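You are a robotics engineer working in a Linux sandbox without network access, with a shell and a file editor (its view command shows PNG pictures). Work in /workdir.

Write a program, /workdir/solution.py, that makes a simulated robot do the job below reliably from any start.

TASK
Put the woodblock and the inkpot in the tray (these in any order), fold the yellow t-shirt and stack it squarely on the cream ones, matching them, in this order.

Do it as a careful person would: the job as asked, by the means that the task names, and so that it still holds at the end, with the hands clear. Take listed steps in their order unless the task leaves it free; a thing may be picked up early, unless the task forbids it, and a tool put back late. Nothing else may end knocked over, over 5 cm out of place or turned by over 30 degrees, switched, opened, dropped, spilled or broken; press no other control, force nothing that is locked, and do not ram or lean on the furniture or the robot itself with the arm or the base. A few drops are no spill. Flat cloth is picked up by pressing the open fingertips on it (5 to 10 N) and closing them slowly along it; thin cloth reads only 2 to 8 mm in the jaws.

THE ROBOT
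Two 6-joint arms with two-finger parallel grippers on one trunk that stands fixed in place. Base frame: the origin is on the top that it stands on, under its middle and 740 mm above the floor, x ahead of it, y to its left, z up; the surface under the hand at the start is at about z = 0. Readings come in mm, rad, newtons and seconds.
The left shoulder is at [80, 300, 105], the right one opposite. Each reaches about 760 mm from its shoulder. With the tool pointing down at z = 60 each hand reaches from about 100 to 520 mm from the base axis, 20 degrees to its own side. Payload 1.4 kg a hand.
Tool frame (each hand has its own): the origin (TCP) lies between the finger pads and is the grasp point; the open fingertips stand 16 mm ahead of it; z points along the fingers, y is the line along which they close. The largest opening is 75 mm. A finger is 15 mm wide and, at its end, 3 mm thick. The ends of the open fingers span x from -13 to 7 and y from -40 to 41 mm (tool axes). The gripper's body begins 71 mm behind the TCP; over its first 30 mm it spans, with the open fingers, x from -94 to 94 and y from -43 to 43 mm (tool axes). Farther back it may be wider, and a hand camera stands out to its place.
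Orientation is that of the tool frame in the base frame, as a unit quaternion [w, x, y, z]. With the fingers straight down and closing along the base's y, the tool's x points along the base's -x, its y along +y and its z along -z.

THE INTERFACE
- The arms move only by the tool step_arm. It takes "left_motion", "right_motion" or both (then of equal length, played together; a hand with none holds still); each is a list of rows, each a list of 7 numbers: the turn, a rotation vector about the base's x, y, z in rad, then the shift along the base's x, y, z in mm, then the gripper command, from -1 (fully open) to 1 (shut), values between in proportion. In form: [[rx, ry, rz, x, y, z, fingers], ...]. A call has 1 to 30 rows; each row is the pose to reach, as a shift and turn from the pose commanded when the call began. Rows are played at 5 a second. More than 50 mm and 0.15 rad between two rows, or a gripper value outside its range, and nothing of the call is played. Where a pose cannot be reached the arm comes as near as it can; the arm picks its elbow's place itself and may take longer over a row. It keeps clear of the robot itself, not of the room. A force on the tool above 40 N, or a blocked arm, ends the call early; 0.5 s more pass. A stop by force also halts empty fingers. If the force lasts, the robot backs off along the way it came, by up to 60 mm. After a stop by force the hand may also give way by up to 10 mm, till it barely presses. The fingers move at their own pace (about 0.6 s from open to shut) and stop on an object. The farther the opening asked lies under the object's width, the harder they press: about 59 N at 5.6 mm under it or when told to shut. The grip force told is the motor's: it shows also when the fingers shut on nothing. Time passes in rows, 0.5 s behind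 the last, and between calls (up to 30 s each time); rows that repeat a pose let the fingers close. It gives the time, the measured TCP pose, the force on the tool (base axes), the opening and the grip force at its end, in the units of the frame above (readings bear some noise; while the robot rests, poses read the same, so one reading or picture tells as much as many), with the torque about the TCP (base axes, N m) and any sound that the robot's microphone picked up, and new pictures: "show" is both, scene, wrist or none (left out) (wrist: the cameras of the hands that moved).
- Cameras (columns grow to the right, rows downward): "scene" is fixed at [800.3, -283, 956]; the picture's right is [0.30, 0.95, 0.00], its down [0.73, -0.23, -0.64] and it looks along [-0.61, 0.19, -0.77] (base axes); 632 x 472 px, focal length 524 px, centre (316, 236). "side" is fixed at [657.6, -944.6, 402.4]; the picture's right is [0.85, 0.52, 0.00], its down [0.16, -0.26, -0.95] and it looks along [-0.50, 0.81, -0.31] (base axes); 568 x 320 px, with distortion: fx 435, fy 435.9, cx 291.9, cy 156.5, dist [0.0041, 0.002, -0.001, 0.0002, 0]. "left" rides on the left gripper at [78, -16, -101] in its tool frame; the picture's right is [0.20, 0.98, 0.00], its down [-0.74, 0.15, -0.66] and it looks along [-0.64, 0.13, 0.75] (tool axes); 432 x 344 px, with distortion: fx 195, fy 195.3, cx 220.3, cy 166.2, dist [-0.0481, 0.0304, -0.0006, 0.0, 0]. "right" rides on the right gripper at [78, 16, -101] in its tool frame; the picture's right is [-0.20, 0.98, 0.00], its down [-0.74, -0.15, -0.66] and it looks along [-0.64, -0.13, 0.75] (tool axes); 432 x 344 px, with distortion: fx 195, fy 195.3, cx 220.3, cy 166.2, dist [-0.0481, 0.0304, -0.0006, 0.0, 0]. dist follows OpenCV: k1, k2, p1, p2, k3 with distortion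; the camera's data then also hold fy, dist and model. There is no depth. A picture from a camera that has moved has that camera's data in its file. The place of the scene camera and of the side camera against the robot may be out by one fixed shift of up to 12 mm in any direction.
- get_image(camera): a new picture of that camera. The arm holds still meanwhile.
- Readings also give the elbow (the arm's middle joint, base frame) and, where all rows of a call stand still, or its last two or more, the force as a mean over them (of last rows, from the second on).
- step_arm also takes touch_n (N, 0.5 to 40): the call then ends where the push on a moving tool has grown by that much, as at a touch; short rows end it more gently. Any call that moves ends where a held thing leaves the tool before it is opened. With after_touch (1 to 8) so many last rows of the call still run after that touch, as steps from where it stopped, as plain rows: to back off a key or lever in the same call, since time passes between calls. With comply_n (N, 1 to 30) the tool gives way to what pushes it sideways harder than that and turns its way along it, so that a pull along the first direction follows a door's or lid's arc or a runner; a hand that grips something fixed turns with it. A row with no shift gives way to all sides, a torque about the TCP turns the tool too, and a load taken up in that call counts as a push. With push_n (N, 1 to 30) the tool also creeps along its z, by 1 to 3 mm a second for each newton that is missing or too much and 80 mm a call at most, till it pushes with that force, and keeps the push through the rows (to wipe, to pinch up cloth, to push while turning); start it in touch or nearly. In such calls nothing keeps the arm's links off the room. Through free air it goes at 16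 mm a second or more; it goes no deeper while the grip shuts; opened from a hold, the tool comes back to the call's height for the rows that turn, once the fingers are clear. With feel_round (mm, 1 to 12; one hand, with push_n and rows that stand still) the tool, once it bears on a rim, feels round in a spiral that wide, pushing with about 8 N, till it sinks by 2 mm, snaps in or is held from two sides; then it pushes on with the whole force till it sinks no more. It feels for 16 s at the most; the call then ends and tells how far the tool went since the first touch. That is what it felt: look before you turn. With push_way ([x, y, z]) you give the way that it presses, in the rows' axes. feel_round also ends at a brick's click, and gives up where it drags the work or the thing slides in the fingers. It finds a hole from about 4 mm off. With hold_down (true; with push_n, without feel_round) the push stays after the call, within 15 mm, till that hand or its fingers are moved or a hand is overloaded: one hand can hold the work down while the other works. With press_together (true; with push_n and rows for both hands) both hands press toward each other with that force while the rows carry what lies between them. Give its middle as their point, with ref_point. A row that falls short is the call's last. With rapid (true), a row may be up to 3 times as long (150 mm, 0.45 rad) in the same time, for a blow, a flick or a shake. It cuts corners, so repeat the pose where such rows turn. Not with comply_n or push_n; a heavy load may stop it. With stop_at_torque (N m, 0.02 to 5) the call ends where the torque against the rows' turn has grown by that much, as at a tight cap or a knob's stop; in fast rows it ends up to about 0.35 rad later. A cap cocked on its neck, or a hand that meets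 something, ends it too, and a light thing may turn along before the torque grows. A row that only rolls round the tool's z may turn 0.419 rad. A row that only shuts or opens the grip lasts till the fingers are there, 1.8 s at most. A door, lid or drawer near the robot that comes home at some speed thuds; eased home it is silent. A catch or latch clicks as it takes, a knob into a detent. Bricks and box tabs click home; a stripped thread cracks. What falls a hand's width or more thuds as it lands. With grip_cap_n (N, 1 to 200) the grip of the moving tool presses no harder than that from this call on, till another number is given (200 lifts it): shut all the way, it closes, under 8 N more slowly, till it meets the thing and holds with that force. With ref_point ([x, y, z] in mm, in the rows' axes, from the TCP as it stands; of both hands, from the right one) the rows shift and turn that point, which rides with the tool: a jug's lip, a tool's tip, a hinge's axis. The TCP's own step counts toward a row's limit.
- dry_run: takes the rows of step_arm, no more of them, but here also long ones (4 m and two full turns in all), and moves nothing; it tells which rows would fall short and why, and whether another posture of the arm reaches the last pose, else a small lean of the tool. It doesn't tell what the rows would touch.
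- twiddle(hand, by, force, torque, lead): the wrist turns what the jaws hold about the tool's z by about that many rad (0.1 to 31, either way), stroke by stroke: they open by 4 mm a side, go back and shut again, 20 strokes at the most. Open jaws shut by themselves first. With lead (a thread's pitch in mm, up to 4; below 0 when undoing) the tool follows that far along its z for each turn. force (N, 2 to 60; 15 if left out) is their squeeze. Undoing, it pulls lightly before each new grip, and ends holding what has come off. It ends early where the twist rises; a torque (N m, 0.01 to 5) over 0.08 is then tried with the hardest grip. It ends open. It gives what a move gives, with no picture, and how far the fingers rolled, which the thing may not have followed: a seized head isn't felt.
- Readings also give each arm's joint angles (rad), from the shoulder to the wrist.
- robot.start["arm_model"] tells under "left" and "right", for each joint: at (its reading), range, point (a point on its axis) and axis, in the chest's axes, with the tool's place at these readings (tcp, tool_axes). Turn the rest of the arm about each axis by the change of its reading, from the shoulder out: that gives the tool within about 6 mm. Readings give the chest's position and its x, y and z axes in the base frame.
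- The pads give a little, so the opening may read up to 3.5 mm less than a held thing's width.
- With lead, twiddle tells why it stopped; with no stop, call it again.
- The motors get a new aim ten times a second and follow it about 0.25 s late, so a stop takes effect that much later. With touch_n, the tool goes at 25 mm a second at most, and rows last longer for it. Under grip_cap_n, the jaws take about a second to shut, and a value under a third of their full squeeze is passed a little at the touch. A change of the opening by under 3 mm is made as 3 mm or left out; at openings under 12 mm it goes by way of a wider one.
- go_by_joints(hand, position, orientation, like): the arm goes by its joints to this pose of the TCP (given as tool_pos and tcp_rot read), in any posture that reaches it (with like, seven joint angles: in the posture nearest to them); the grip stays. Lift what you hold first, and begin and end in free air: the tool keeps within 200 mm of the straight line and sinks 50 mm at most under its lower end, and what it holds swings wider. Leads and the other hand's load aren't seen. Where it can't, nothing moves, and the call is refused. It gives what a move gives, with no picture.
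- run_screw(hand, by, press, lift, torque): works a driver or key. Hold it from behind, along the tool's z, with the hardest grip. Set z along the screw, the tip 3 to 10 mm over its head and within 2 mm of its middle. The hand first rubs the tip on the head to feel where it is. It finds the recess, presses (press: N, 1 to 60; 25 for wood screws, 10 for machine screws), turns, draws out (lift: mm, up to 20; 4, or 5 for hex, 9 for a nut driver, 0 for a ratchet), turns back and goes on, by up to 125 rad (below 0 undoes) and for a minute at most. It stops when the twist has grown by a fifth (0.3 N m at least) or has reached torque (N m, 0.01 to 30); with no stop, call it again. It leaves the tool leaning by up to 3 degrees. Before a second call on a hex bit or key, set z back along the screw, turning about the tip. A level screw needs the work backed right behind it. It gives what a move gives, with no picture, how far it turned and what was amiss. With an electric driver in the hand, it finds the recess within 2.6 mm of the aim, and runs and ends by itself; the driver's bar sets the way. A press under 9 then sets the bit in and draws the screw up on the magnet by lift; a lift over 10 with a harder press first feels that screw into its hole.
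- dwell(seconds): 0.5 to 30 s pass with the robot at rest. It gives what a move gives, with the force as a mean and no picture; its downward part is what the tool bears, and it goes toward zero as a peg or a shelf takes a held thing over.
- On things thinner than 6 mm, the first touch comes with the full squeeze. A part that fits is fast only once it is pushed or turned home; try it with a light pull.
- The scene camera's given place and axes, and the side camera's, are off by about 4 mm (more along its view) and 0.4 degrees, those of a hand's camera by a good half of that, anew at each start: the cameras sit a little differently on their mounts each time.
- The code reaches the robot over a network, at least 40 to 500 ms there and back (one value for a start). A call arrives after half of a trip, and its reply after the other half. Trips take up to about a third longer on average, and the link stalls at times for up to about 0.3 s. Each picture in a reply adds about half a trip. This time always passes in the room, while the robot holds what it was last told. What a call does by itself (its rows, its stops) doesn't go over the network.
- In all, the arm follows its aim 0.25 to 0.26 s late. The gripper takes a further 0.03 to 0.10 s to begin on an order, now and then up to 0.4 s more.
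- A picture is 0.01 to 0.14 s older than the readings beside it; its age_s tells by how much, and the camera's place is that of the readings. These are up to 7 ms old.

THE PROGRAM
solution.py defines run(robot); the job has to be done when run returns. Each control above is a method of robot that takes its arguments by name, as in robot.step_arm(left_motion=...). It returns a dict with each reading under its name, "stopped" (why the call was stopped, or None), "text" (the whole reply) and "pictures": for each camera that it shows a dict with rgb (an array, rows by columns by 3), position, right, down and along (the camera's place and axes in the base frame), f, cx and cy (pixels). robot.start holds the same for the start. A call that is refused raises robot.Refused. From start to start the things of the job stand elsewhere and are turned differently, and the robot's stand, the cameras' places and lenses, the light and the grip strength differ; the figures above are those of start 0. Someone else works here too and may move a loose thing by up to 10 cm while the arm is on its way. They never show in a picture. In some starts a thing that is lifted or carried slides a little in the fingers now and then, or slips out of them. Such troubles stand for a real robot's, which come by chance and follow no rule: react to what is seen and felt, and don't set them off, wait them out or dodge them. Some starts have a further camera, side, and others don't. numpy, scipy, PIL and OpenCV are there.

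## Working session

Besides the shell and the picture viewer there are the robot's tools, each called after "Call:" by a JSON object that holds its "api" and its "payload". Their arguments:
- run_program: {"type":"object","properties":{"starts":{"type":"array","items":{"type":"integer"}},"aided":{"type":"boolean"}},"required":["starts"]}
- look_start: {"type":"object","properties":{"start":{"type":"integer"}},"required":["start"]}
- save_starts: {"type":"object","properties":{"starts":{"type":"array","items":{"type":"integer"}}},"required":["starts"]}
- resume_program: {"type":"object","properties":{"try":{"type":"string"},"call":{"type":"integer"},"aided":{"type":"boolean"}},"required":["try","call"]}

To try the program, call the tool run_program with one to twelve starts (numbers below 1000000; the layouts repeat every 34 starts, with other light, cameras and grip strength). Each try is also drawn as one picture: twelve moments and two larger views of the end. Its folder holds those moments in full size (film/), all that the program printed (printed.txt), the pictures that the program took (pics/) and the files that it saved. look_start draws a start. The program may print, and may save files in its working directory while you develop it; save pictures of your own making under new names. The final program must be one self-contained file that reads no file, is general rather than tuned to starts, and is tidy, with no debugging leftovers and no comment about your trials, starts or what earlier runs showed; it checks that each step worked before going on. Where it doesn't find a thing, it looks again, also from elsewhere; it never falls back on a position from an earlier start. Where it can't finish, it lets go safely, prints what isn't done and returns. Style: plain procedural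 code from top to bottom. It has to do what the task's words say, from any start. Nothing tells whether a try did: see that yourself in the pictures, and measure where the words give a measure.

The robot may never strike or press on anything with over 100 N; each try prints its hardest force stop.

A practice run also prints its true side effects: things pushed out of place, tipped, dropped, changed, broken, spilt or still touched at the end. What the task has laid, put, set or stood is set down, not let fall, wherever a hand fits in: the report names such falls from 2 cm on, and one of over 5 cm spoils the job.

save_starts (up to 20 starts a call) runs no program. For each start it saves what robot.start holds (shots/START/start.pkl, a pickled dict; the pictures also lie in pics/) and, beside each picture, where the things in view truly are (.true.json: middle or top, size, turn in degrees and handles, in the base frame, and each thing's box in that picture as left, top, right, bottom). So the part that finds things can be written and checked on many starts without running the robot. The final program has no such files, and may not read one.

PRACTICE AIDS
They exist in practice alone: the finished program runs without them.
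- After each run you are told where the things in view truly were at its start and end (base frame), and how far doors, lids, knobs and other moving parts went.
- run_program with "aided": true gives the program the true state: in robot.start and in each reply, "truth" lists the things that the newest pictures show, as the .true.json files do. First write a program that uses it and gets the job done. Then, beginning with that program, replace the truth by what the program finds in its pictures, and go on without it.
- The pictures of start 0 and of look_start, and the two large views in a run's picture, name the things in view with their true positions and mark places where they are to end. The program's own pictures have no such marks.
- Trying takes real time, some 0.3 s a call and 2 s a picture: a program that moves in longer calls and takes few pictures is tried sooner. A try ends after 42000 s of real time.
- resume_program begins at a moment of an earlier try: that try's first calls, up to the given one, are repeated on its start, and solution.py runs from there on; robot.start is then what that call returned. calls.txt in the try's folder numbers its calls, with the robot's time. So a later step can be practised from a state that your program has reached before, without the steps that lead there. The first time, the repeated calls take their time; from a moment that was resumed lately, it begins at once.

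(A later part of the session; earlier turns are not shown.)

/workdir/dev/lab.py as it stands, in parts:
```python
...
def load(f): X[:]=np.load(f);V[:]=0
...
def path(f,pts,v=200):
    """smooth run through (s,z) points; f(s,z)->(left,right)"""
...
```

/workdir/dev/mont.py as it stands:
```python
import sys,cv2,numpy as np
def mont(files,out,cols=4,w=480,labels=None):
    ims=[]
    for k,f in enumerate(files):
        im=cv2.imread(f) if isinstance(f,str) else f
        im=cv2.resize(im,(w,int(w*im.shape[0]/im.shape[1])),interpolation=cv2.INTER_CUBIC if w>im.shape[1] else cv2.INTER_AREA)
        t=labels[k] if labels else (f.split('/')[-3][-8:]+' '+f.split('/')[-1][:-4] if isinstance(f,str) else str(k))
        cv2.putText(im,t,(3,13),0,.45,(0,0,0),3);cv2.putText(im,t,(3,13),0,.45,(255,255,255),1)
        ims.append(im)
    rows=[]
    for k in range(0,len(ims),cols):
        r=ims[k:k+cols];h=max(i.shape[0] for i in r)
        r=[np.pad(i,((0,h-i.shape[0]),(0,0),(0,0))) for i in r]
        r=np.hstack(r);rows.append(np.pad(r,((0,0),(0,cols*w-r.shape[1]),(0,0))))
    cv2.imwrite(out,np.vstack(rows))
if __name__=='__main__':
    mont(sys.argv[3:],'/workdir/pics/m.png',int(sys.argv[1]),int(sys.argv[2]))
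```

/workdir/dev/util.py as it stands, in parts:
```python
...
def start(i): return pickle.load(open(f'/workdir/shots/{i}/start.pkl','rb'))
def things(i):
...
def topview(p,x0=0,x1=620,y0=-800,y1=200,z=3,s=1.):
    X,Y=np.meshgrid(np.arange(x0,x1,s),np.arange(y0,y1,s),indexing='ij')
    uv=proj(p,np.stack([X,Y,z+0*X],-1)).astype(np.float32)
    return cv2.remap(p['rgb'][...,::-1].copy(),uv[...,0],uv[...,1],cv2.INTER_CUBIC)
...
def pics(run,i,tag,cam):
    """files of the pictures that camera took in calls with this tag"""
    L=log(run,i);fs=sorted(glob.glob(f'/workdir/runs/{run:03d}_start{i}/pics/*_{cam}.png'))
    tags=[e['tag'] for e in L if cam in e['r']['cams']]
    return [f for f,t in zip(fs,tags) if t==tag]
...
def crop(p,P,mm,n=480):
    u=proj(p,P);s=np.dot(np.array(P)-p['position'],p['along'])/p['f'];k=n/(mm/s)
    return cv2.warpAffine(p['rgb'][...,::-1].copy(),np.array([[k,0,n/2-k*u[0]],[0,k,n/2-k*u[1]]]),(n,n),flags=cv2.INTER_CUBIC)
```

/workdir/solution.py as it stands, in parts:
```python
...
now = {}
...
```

View /workdir/pics/m.png

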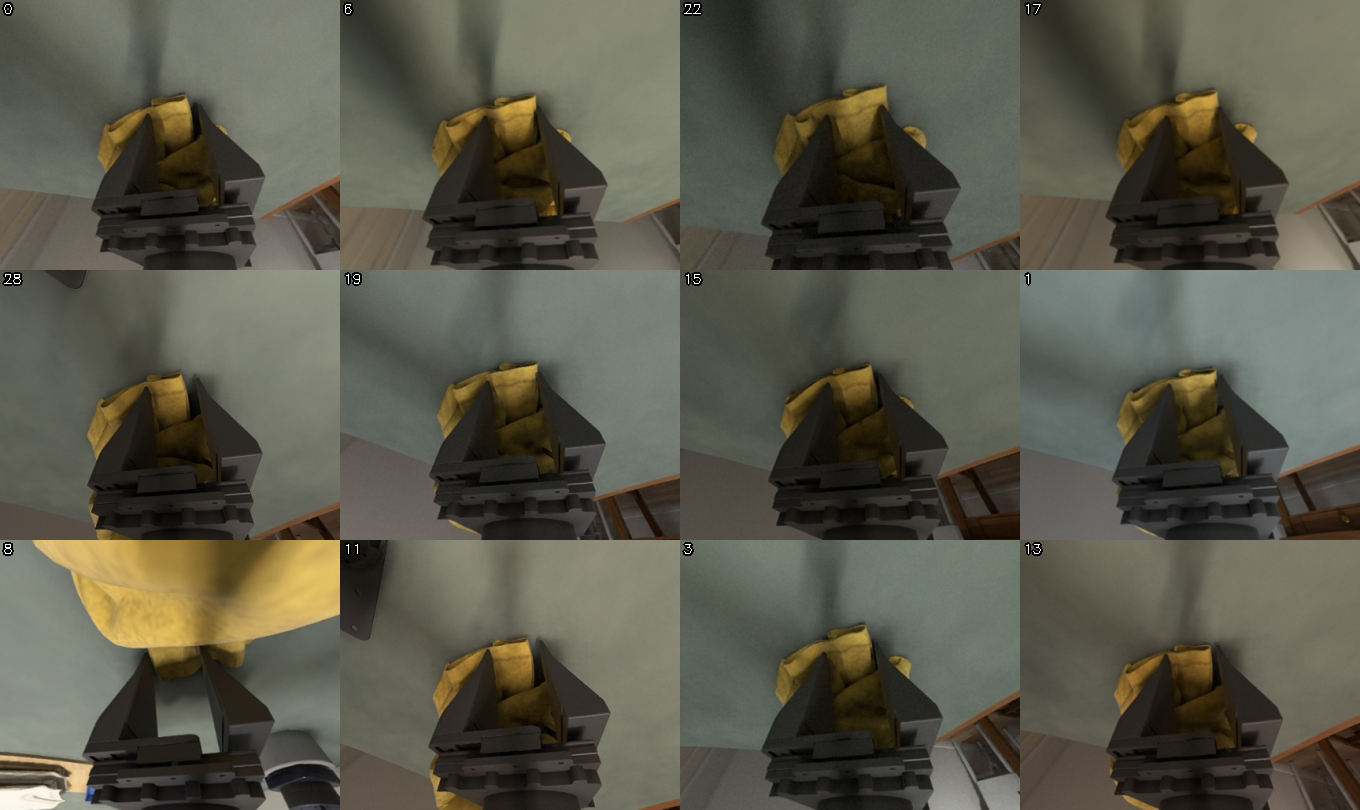

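```bash
cd /workdir; ls runs/005_start11/film; python3 - <<'E'
import sys;sys.path.insert(0,'dev');import util,numpy as np,cv2,glob
from mont import mont
ims=[];labs=[]
for i in (0,22,11,28):
    ims.append(cv2.imread(util.pics(5,i,'cuff_hover','right')[-1]));labs.append('%d hover'%i)
    ims.append(cv2.imread(util.pics(5,i,'cuff_pinch','right')[-1]));labs.append('pinch')
    L=util.log(5,i);c=util.yel(L[0]) or util.things(i)['yellow t-shirt'];c=c['centre']
    p=util.load(util.pics(5,i,'look1','scene')[-1]);im=util.crop(p,[c[0],c[1]+30,20],330,400)
    e=[e for e in L if e['tag']=='cuff_pinch'][0];print(i,e['r']['right_tool_pos'],e['r']['right_grip_width'],util.yel(e)['own_corners'])
    ims.append(im[:320]);labs.append('heap')
    p=util.load(util.pics(5,i,'drag','scene')[-1]);ims.append(util.crop(p,[330,c[1]+250,20],620,400)[40:360]);labs.append('drag')
mont(ims,'pics/m.png',4,340,labs)
E
```

```text
00_0s.png
01_1s.png
02_4s.png
03_10s.png
04_13s.png
05_18s.png
06_26s.png
07_32s.png
08_43s.png
09_46s.png
10_50s.png
11_50s.png
0 [234.9, -445.3, 18.0] 4.0 [[344.0, -561.0, 1.0], [272.0, -553.0, 1.0], [236.0, -441.0, 8.0], [303.0, -635.0, 1.0]]
22 [163.5, -453.0, 21.1] 4.4 [[267.0, -566.0, 1.0], [195.0, -556.0, 1.0], [153.0, -451.0, 9.0], [223.0, -639.0, 1.0]]
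11 [224.0, -318.7, 16.8] 6.6 [[356.0, -404.0, 1.0], [284.0, -412.0, 1.0], [223.0, -311.0, 9.0], [332.0, -486.0, 1.0]]
28 [189.5, -432.1, 19.4] 2.8 [[321.0, -517.0, 2.0], [249.0, -525.0, 1.0], [191.0, -422.0, 8.0], [297.0, -599.0, 1.0]]
```

View /workdir/pics/m.png

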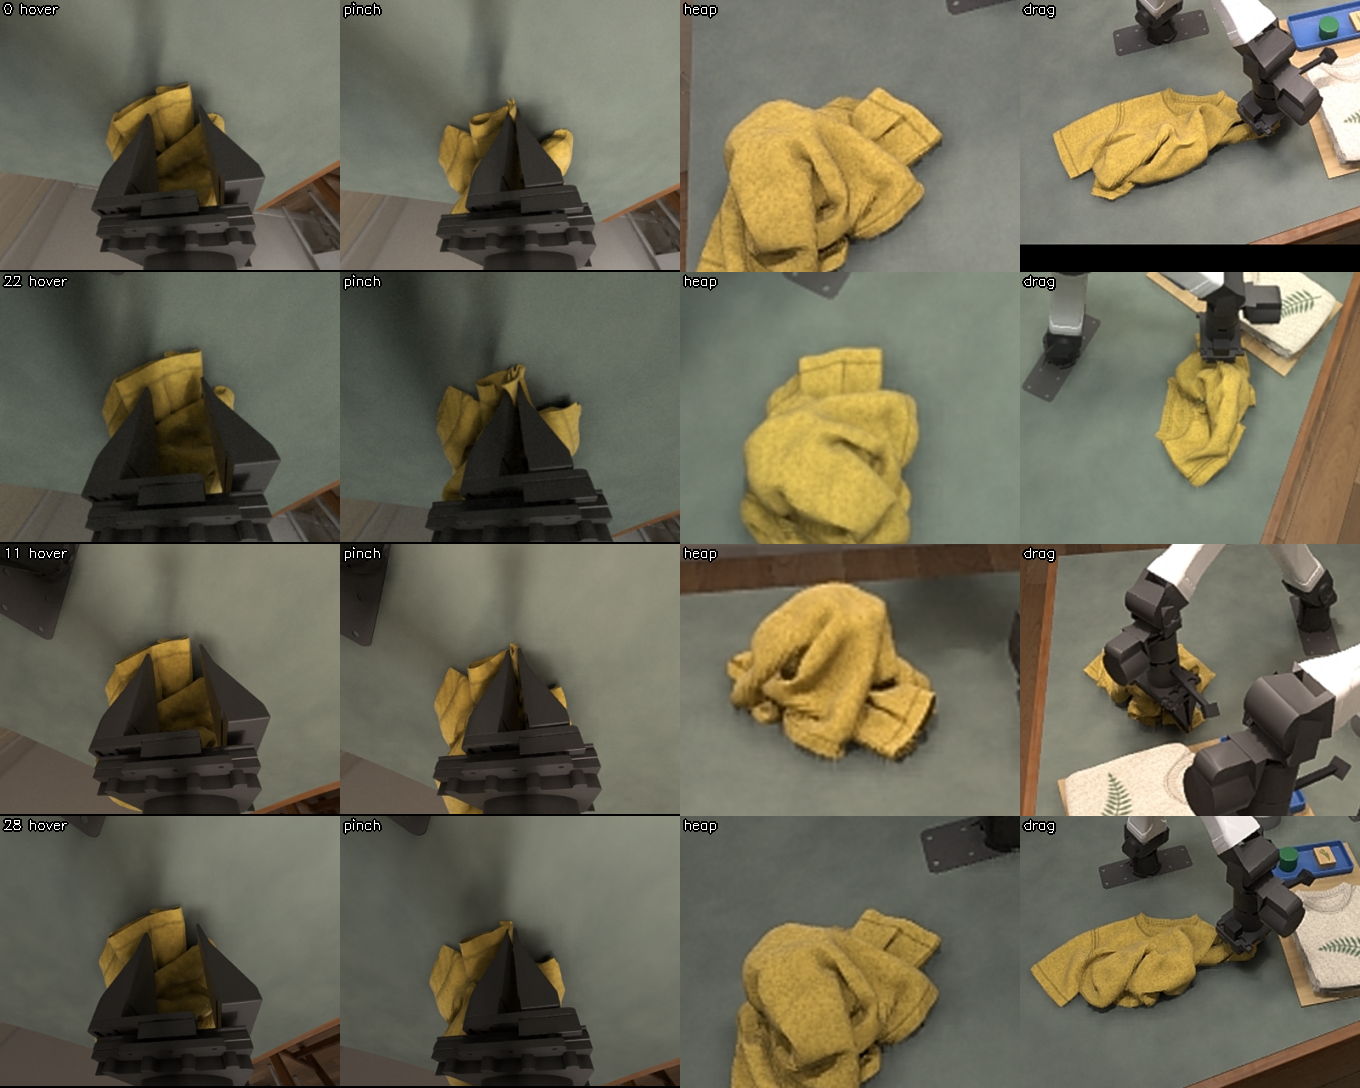

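```bash
cd /workdir; python3 - <<'E'
import sys;sys.path.insert(0,'dev');import util,numpy as np,cv2,glob
from mont import mont
ims=[];labs=[]
for i in (15,13,0):
    for t in ('woodblock_hover','woodblock_down','woodblock_grip','woodblock_carry'):
        ims.append(cv2.imread(util.pics(5,i,t,'left')[-1]));labs.append('%d %s'%(i,t))
    for e in util.log(5,i):
        if e['tag'] in('woodblock_grip','woodblock_carry'):
            r=e['r'];print(i,e['tag'],r['time_s'],r['left_tool_pos'],r['left_grip_width'],r['left_gripper_force'],[(x['centre'],x['yaw']) for x in r['truth'] if x['name']=='woodblock'],[l for l in r['text'].split('\n') if 'sound' in l or 'heard' in l])
for t in ('inkpot_over','inkpot_hover','inkpot_down','inkpot_grip'):
    ims.append(cv2.imread(util.pics(5,11,t,'left')[-1]));labs.append('11 '+t)
for e in util.log(5,11)[:12]:
    r=e['r'];print(e['tag'],r.get('time_s'),r.get('left_tool_pos'),[(x['centre']) for x in r.get('truth',[]) if x['name']=='inkpot'])
e=[e for e in util.log(5,15) if e['tag']=='woodblock_carry'][0];print(e['r']['text']);print(np.round(e['args']['left_motion'],2))
mont(ims,'pics/m.png',4,340,labs)
E
```

```text
15 woodblock_grip 22.1 [483.3, 275.2, 23.0] 35.3 26.7 [([484.0, 276.0, 10.0], -99.0)] []
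15 woodblock_carry 24.2 [387.7, 161.8, 150.6] 8.4 0.0 [([461.0, 277.0, 10.0], -97.0)] ['heard: thud']
13 woodblock_grip 24.4 [412.9, 340.6, 20.5] 35.5 25.8 [([413.0, 340.0, 10.0], -104.0)] []
13 woodblock_carry 26.4 [382.3, 263.6, 157.1] 5.5 0.1 [([411.0, 368.0, 10.0], -77.0)] []
0 woodblock_grip 28.5 [481.5, 329.4, 24.3] 35.9 25.9 [([480.0, 330.0, 11.0], -89.0)] []
0 woodblock_carry 32.1 [165.0, 89.2, 71.7] 35.9 26.2 [([176.0, 111.0, 59.0], 179.0)] []
start 0.0 [398.6, 296.4, 103.6] [[405.0, 384.0, 20.0]]
look0 1.4 [249.2, 189.3, 186.3] [[405.0, 384.0, 20.0]]
dry None None [[405.0, 384.0, 20.0]]
dry None None [[405.0, 384.0, 20.0]]
dry None None [[405.0, 384.0, 20.0]]
dry None None [[405.0, 384.0, 20.0]]
dry None None [[405.0, 384.0, 20.0]]
inkpot_over 3.8 [400.4, 386.6, 154.5] [[405.0, 384.0, 20.0]]
inkpot_hover 5.1 [404.9, 384.5, 76.1] [[410.0, 442.0, 20.0]]
inkpot_down 6.6 [407.6, 434.3, 53.4] [[411.0, 471.0, 20.0]]
inkpot_grip 10.4 [405.7, 444.7, 54.3] [[413.0, 463.0, 21.0]]
inkpot_carry 13.4 [235.4, 58.6, 71.1] [[413.0, 462.0, 20.0]]
time_s: 24.2
left_tool_pos: [387.7, 161.8, 150.6]
left_tcp_rot: [0.039, -0.48, 0.874, -0.07]
left_force: [-0.8, 0.1, -1.3]
left_moment: [0.0, -0.05, -0.01]
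left_grip_width: 8.4
left_gripper_force: 0.0
left_joint angles: [0.258, 0.222, 0.0, 1.489, 1.278, 1.522, 1.267]
left_elbow: [135.1, 279.9, 363.1]
right_tool_pos: [270.8, -359.2, 190.2]
right_tcp_rot: [0.089, 0.13, 0.987, -0.013]
right_force: [0.4, -0.1, -0.2]
right_moment: [-0.01, 0.03, 0.01]
right_grip_width: 74.9
right_gripper_force: 0.1
right_joint angles: [-0.272, -0.164, 0.0, 1.696, 1.429, 1.571, -0.01]
right_elbow: [38.0, -294.0, 366.1]
left joints allow a turn about the tool's z of: [3.491, -0.698]
chest position: [-0.1, -0.2, 105.1]
chest axes: [[1.0, 0.0, 0.0], [0.0, 1.0, 0.0], [0.0, 0.0, 1.0]]
heard: thud
stopped in row 5 (left hand): the held thing left the tool; the commanded pose is now the measured one
[[-2.0000e-02 -9.0000e-02 -0.0000e+00 -1.3700e+00  2.6000e-01  6.6440e+01
   1.0000e+00]
 [-3.0000e-02 -1.7000e-01 -0.0000e+00 -2.7400e+00  4.8000e-01  1.3276e+02
   1.0000e+00]
 [-5.0000e-02 -1.7000e-01 -2.0000e-01 -4.4120e+01 -5.4460e+01  1.3276e+02
   1.0000e+00]
 [-6.0000e-02 -1.6000e-01 -4.0000e-01 -8.5390e+01 -1.0944e+02  1.3276e+02
   1.0000e+00]
 [-4.0000e-02 -8.0000e-02 -5.9000e-01 -1.3621e+02 -1.4157e+02  1.3294e+02
   1.0000e+00]
 [-5.0000e-02 -7.0000e-02 -7.9000e-01 -1.8816e+02 -1.7301e+02  1.3294e+02
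   1.0000e+00]
 [-6.0000e-02 -7.0000e-02 -9.9000e-01 -2.4040e+02 -1.8041e+02  1.3294e+02
   1.0000e+00]
 [-7.0000e-02 -7.0000e-02 -1.1900e+00 -2.9261e+02 -1.8787e+02  1.3294e+02
   1.0000e+00]
 [-0.0000e+00  0.0000e+00 -1.1900e+00 -2.9230e+02 -1.8923e+02  8.7500e+01
   1.0000e+00]
 [-0.0000e+00  0.0000e+00 -1.1900e+00 -2.9230e+02 -1.8923e+02  4.2000e+01
   1.0000e+00]
 [-0.0000e+00  0.0000e+00 -1.1900e+00 -2.9230e+02 -1.8923e+02  4.2000e+01
   1.0000e+00]]
```

View /workdir/pics/m.png

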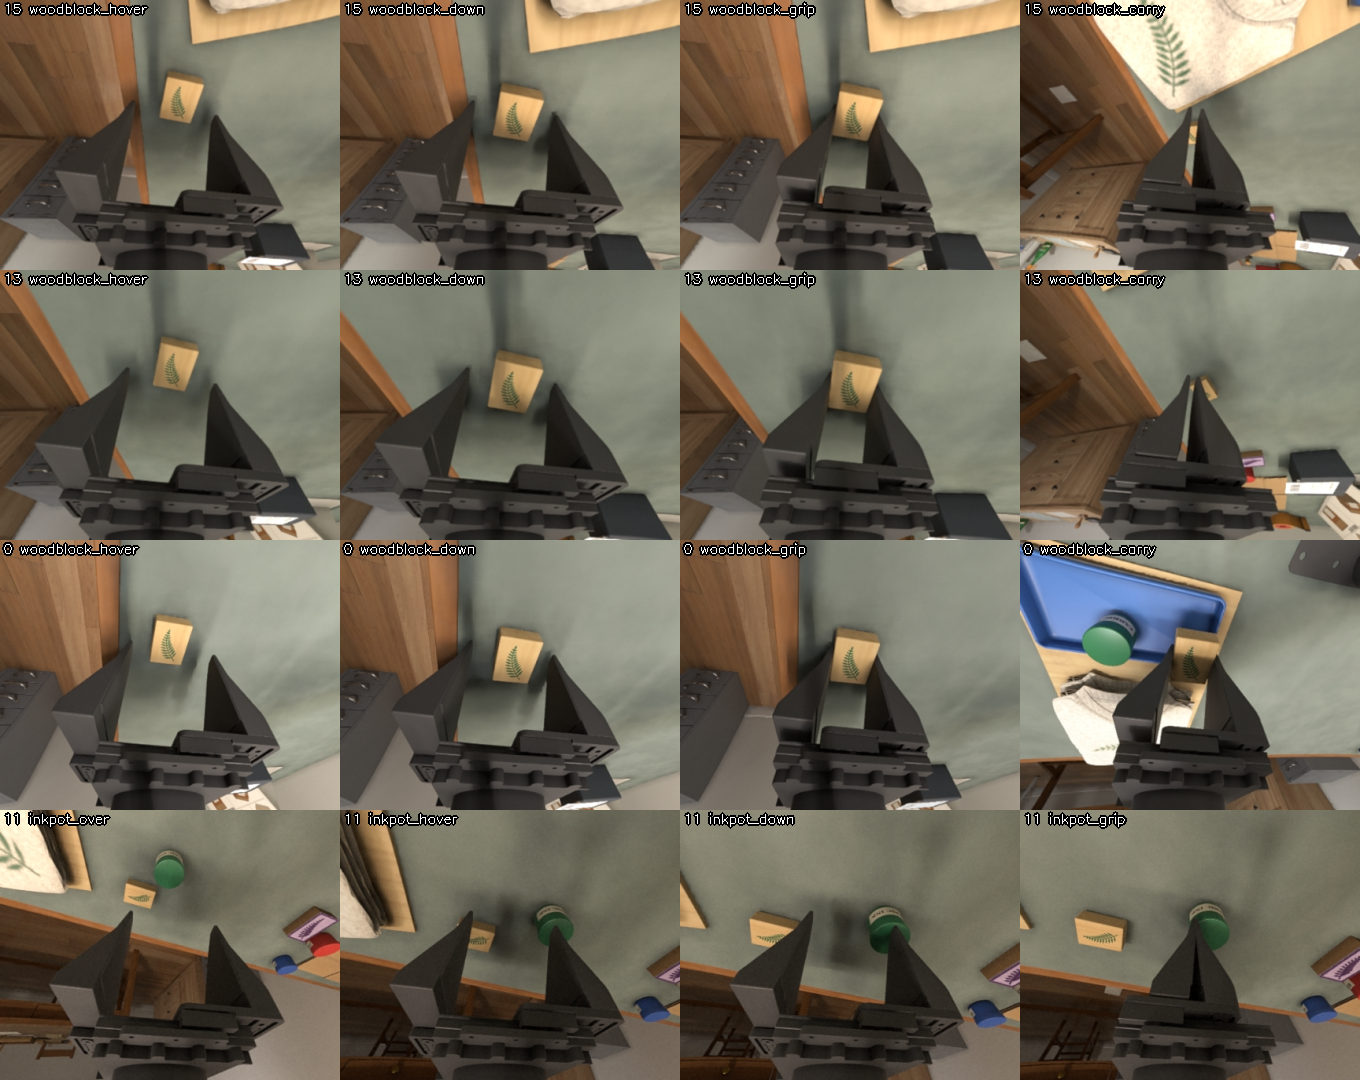

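```bash
cd /workdir
cat > dev/ctx.py <<'E'
"""the program's functions, with the readings of a logged call"""
import sys;sys.path.insert(0,'/workdir/dev');import util,numpy as np,cv2,glob
from mont import mont
def prog(f='/workdir/solution.py'):
    g={};exec(compile(open(f).read(),f,'exec'),g);return g
def at(g,run,i,tag,k=-1):
    """sets now[] to the state after that call; returns the log entry"""
    L=util.log(run,i);idx=[n for n,e in enumerate(L) if e['tag']==tag and (e['r']['cams'] or 'left_tool_pos' in e['r'])][k];now=g['now'];now.clear()
    for e in L[:idx+1]: now.update({a:b for a,b in e['r'].items() if a!='cams'})
    pics={}
    for cam in L[idx]['r']['cams']:
        fs=sorted(glob.glob(f'/workdir/runs/{run:03d}_start{i}/pics/*_{cam}.png'));n=sum(cam in e['r']['cams'] for e in L[:idx])
        pics[cam]=dict(L[idx]['r']['cams'][cam],rgb=cv2.imread(fs[n])[...,::-1].copy())
    now['pictures']=pics;now['opening']=L[idx].get('opening');return L[idx]
E
python3 - <<'E'
import sys;sys.path.insert(0,'dev');from ctx import *
g=prog();ims=[];labs=[]
for i in [0,6,17,28,19,15,3,13,1]:
    e=at(g,5,i,'look2',0);cam=g['look']('scene');m,c=g['find_collar'](g['shirt_map'](cam,4));n=np.array(util.yel(e)['neck'][:2])
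    x0,y0=c[0]-50,c[1]-190;im=util.topview(cam,x0,x0+210,y0,y0+380,4,.85)
    for v in(-104,104):
        for u in(31+8-20,31+8+20):
            a,b=[g['placed'](c,u,v+d) for d in(-10,10)];cv2.line(im,tuple(((a[::-1]-[y0,x0])/.85).astype(int)),tuple(((b[::-1]-[y0,x0])/.85).astype(int)),(0,0,255),2)
    ims.append(im);labs.append('%d misfit %.1f head %d err %s'%(i,m,c[2],(n-g['placed'](c,6,0)).round()))
mont(ims,'pics/m.png',3,447,labs)
E
```

```text
(no output)
```

View /workdir/pics/m.png

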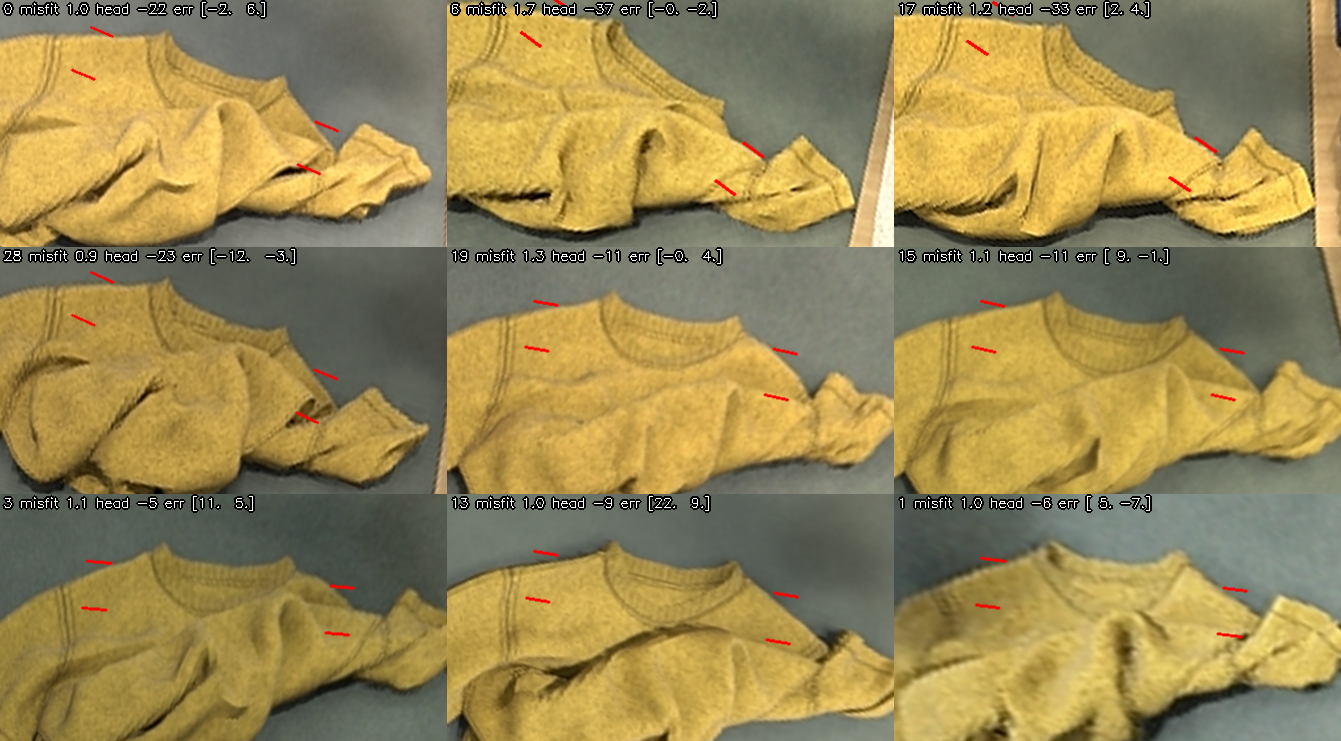

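```bash
cd /workdir; python3 - <<'E'
import sys;sys.path.insert(0,'dev');from ctx import *
g=prog()
for i in range(34):
    T=util.things(i);y=T['yellow t-shirt'];oc=np.array(y['own_corners']);ad=g['heading_of'](oc[2]-oc[3])-g['heading_of']([144,-145]);heap=np.array([*y['centre'][:2],ad]);b=T['stock board'];board=np.array([*b['centre'][:2],b['yaw']%180-90])
    C=g['placed'](heap,80,-76);print(i,'C',C.round().astype(int),'out',round(ad-30),'r',round(np.linalg.norm(C-[60,-300])),'edge',round(g['placed'](board,0,-110)[1]),'cam',util.start(i)['pictures']['scene']['position'][:2].round(),end=' | ' if i%2==0 else '\n')
E
```

```text
0 C [ 228 -444] out 123 r 222 edge -67 cam [ 800. -283.] | 1 C [ 291 -226] out 139 r 242 edge 145 cam [674. 774.]
2 C [ 147 -469] out 118 r 190 edge -72 cam [ 954. -460.] | 3 C [ 321 -413] out 125 r 285 edge -112 cam [ 854. -547.]
4 C [ 238 -534] out 137 r 295 edge -75 cam [ 815. -619.] | 5 C [ 239 -370] out 148 r 192 edge -16 cam [ 876. -187.]
6 C [ 164 -490] out 113 r 217 edge -123 cam [735.  -6.] | 7 C [ 141 -435] out 144 r 157 edge -82 cam [1237. -542.]
8 C [ 237 -104] out 125 r 264 edge 197 cam [591. 821.] | 9 C [ 139 -414] out 114 r 139 edge -41 cam [-138. -718.]
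10 C [ 271 -111] out 146 r 284 edge 245 cam [ 604. 1093.] | 11 C [ 217 -316] out 136 r 158 edge 24 cam [345. 975.]
12 C [ 167 -436] out 128 r 173 edge -86 cam [1245. -338.] | 13 C [ 286 -388] out 122 r 242 edge -49 cam [    4. -1033.]
14 C [ 153 -437] out 137 r 165 edge -61 cam [1113. -491.] | 15 C [ 258 -403] out 140 r 223 edge -30 cam [ 620. -588.]
16 C [ 181 -565] out 135 r 291 edge -124 cam [ 921. -177.] | 17 C [ 168 -485] out 118 r 214 edge -115 cam [ 810. -322.]
18 C [ 257 -422] out 140 r 232 edge -41 cam [ -38. -611.] | 19 C [ 252 -279] out 136 r 193 edge 84 cam [ 710. -493.]
20 C [ 178 -548] out 129 r 275 edge -130 cam [ -73. -651.] | 21 C [  94 -480] out 133 r 183 edge -114 cam [  19. -737.]
22 C [ 155 -446] out 121 r 174 edge -106 cam [ 416. -649.] | 23 C [ 216 -328] out 135 r 158 edge 8 cam [ 105. -630.]
24 C [ 154 -419] out 126 r 152 edge -17 cam [ 873. -585.] | 25 C [ 249 -515] out 131 r 286 edge -111 cam [1099. -564.]
26 C [ 239 -426] out 128 r 219 edge -49 cam [ -89. -735.] | 27 C [ 153 -512] out 134 r 231 edge -112 cam [1533. -194.]
28 C [ 182 -429] out 136 r 178 edge -97 cam [ 838. -389.] | 29 C [ 268 -208] out 148 r 228 edge 261 cam [864. 343.]
30 C [ 165 -489] out 136 r 217 edge -105 cam [  88. -666.] | 31 C [ 214 -413] out 128 r 191 edge -37 cam [ -85. -741.]
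32 C [ 156 -510] out 143 r 231 edge -73 cam [ 865. -477.] | 33 C [ 217 -442] out 116 r 212 edge -88 cam [ 920. -549.]
```

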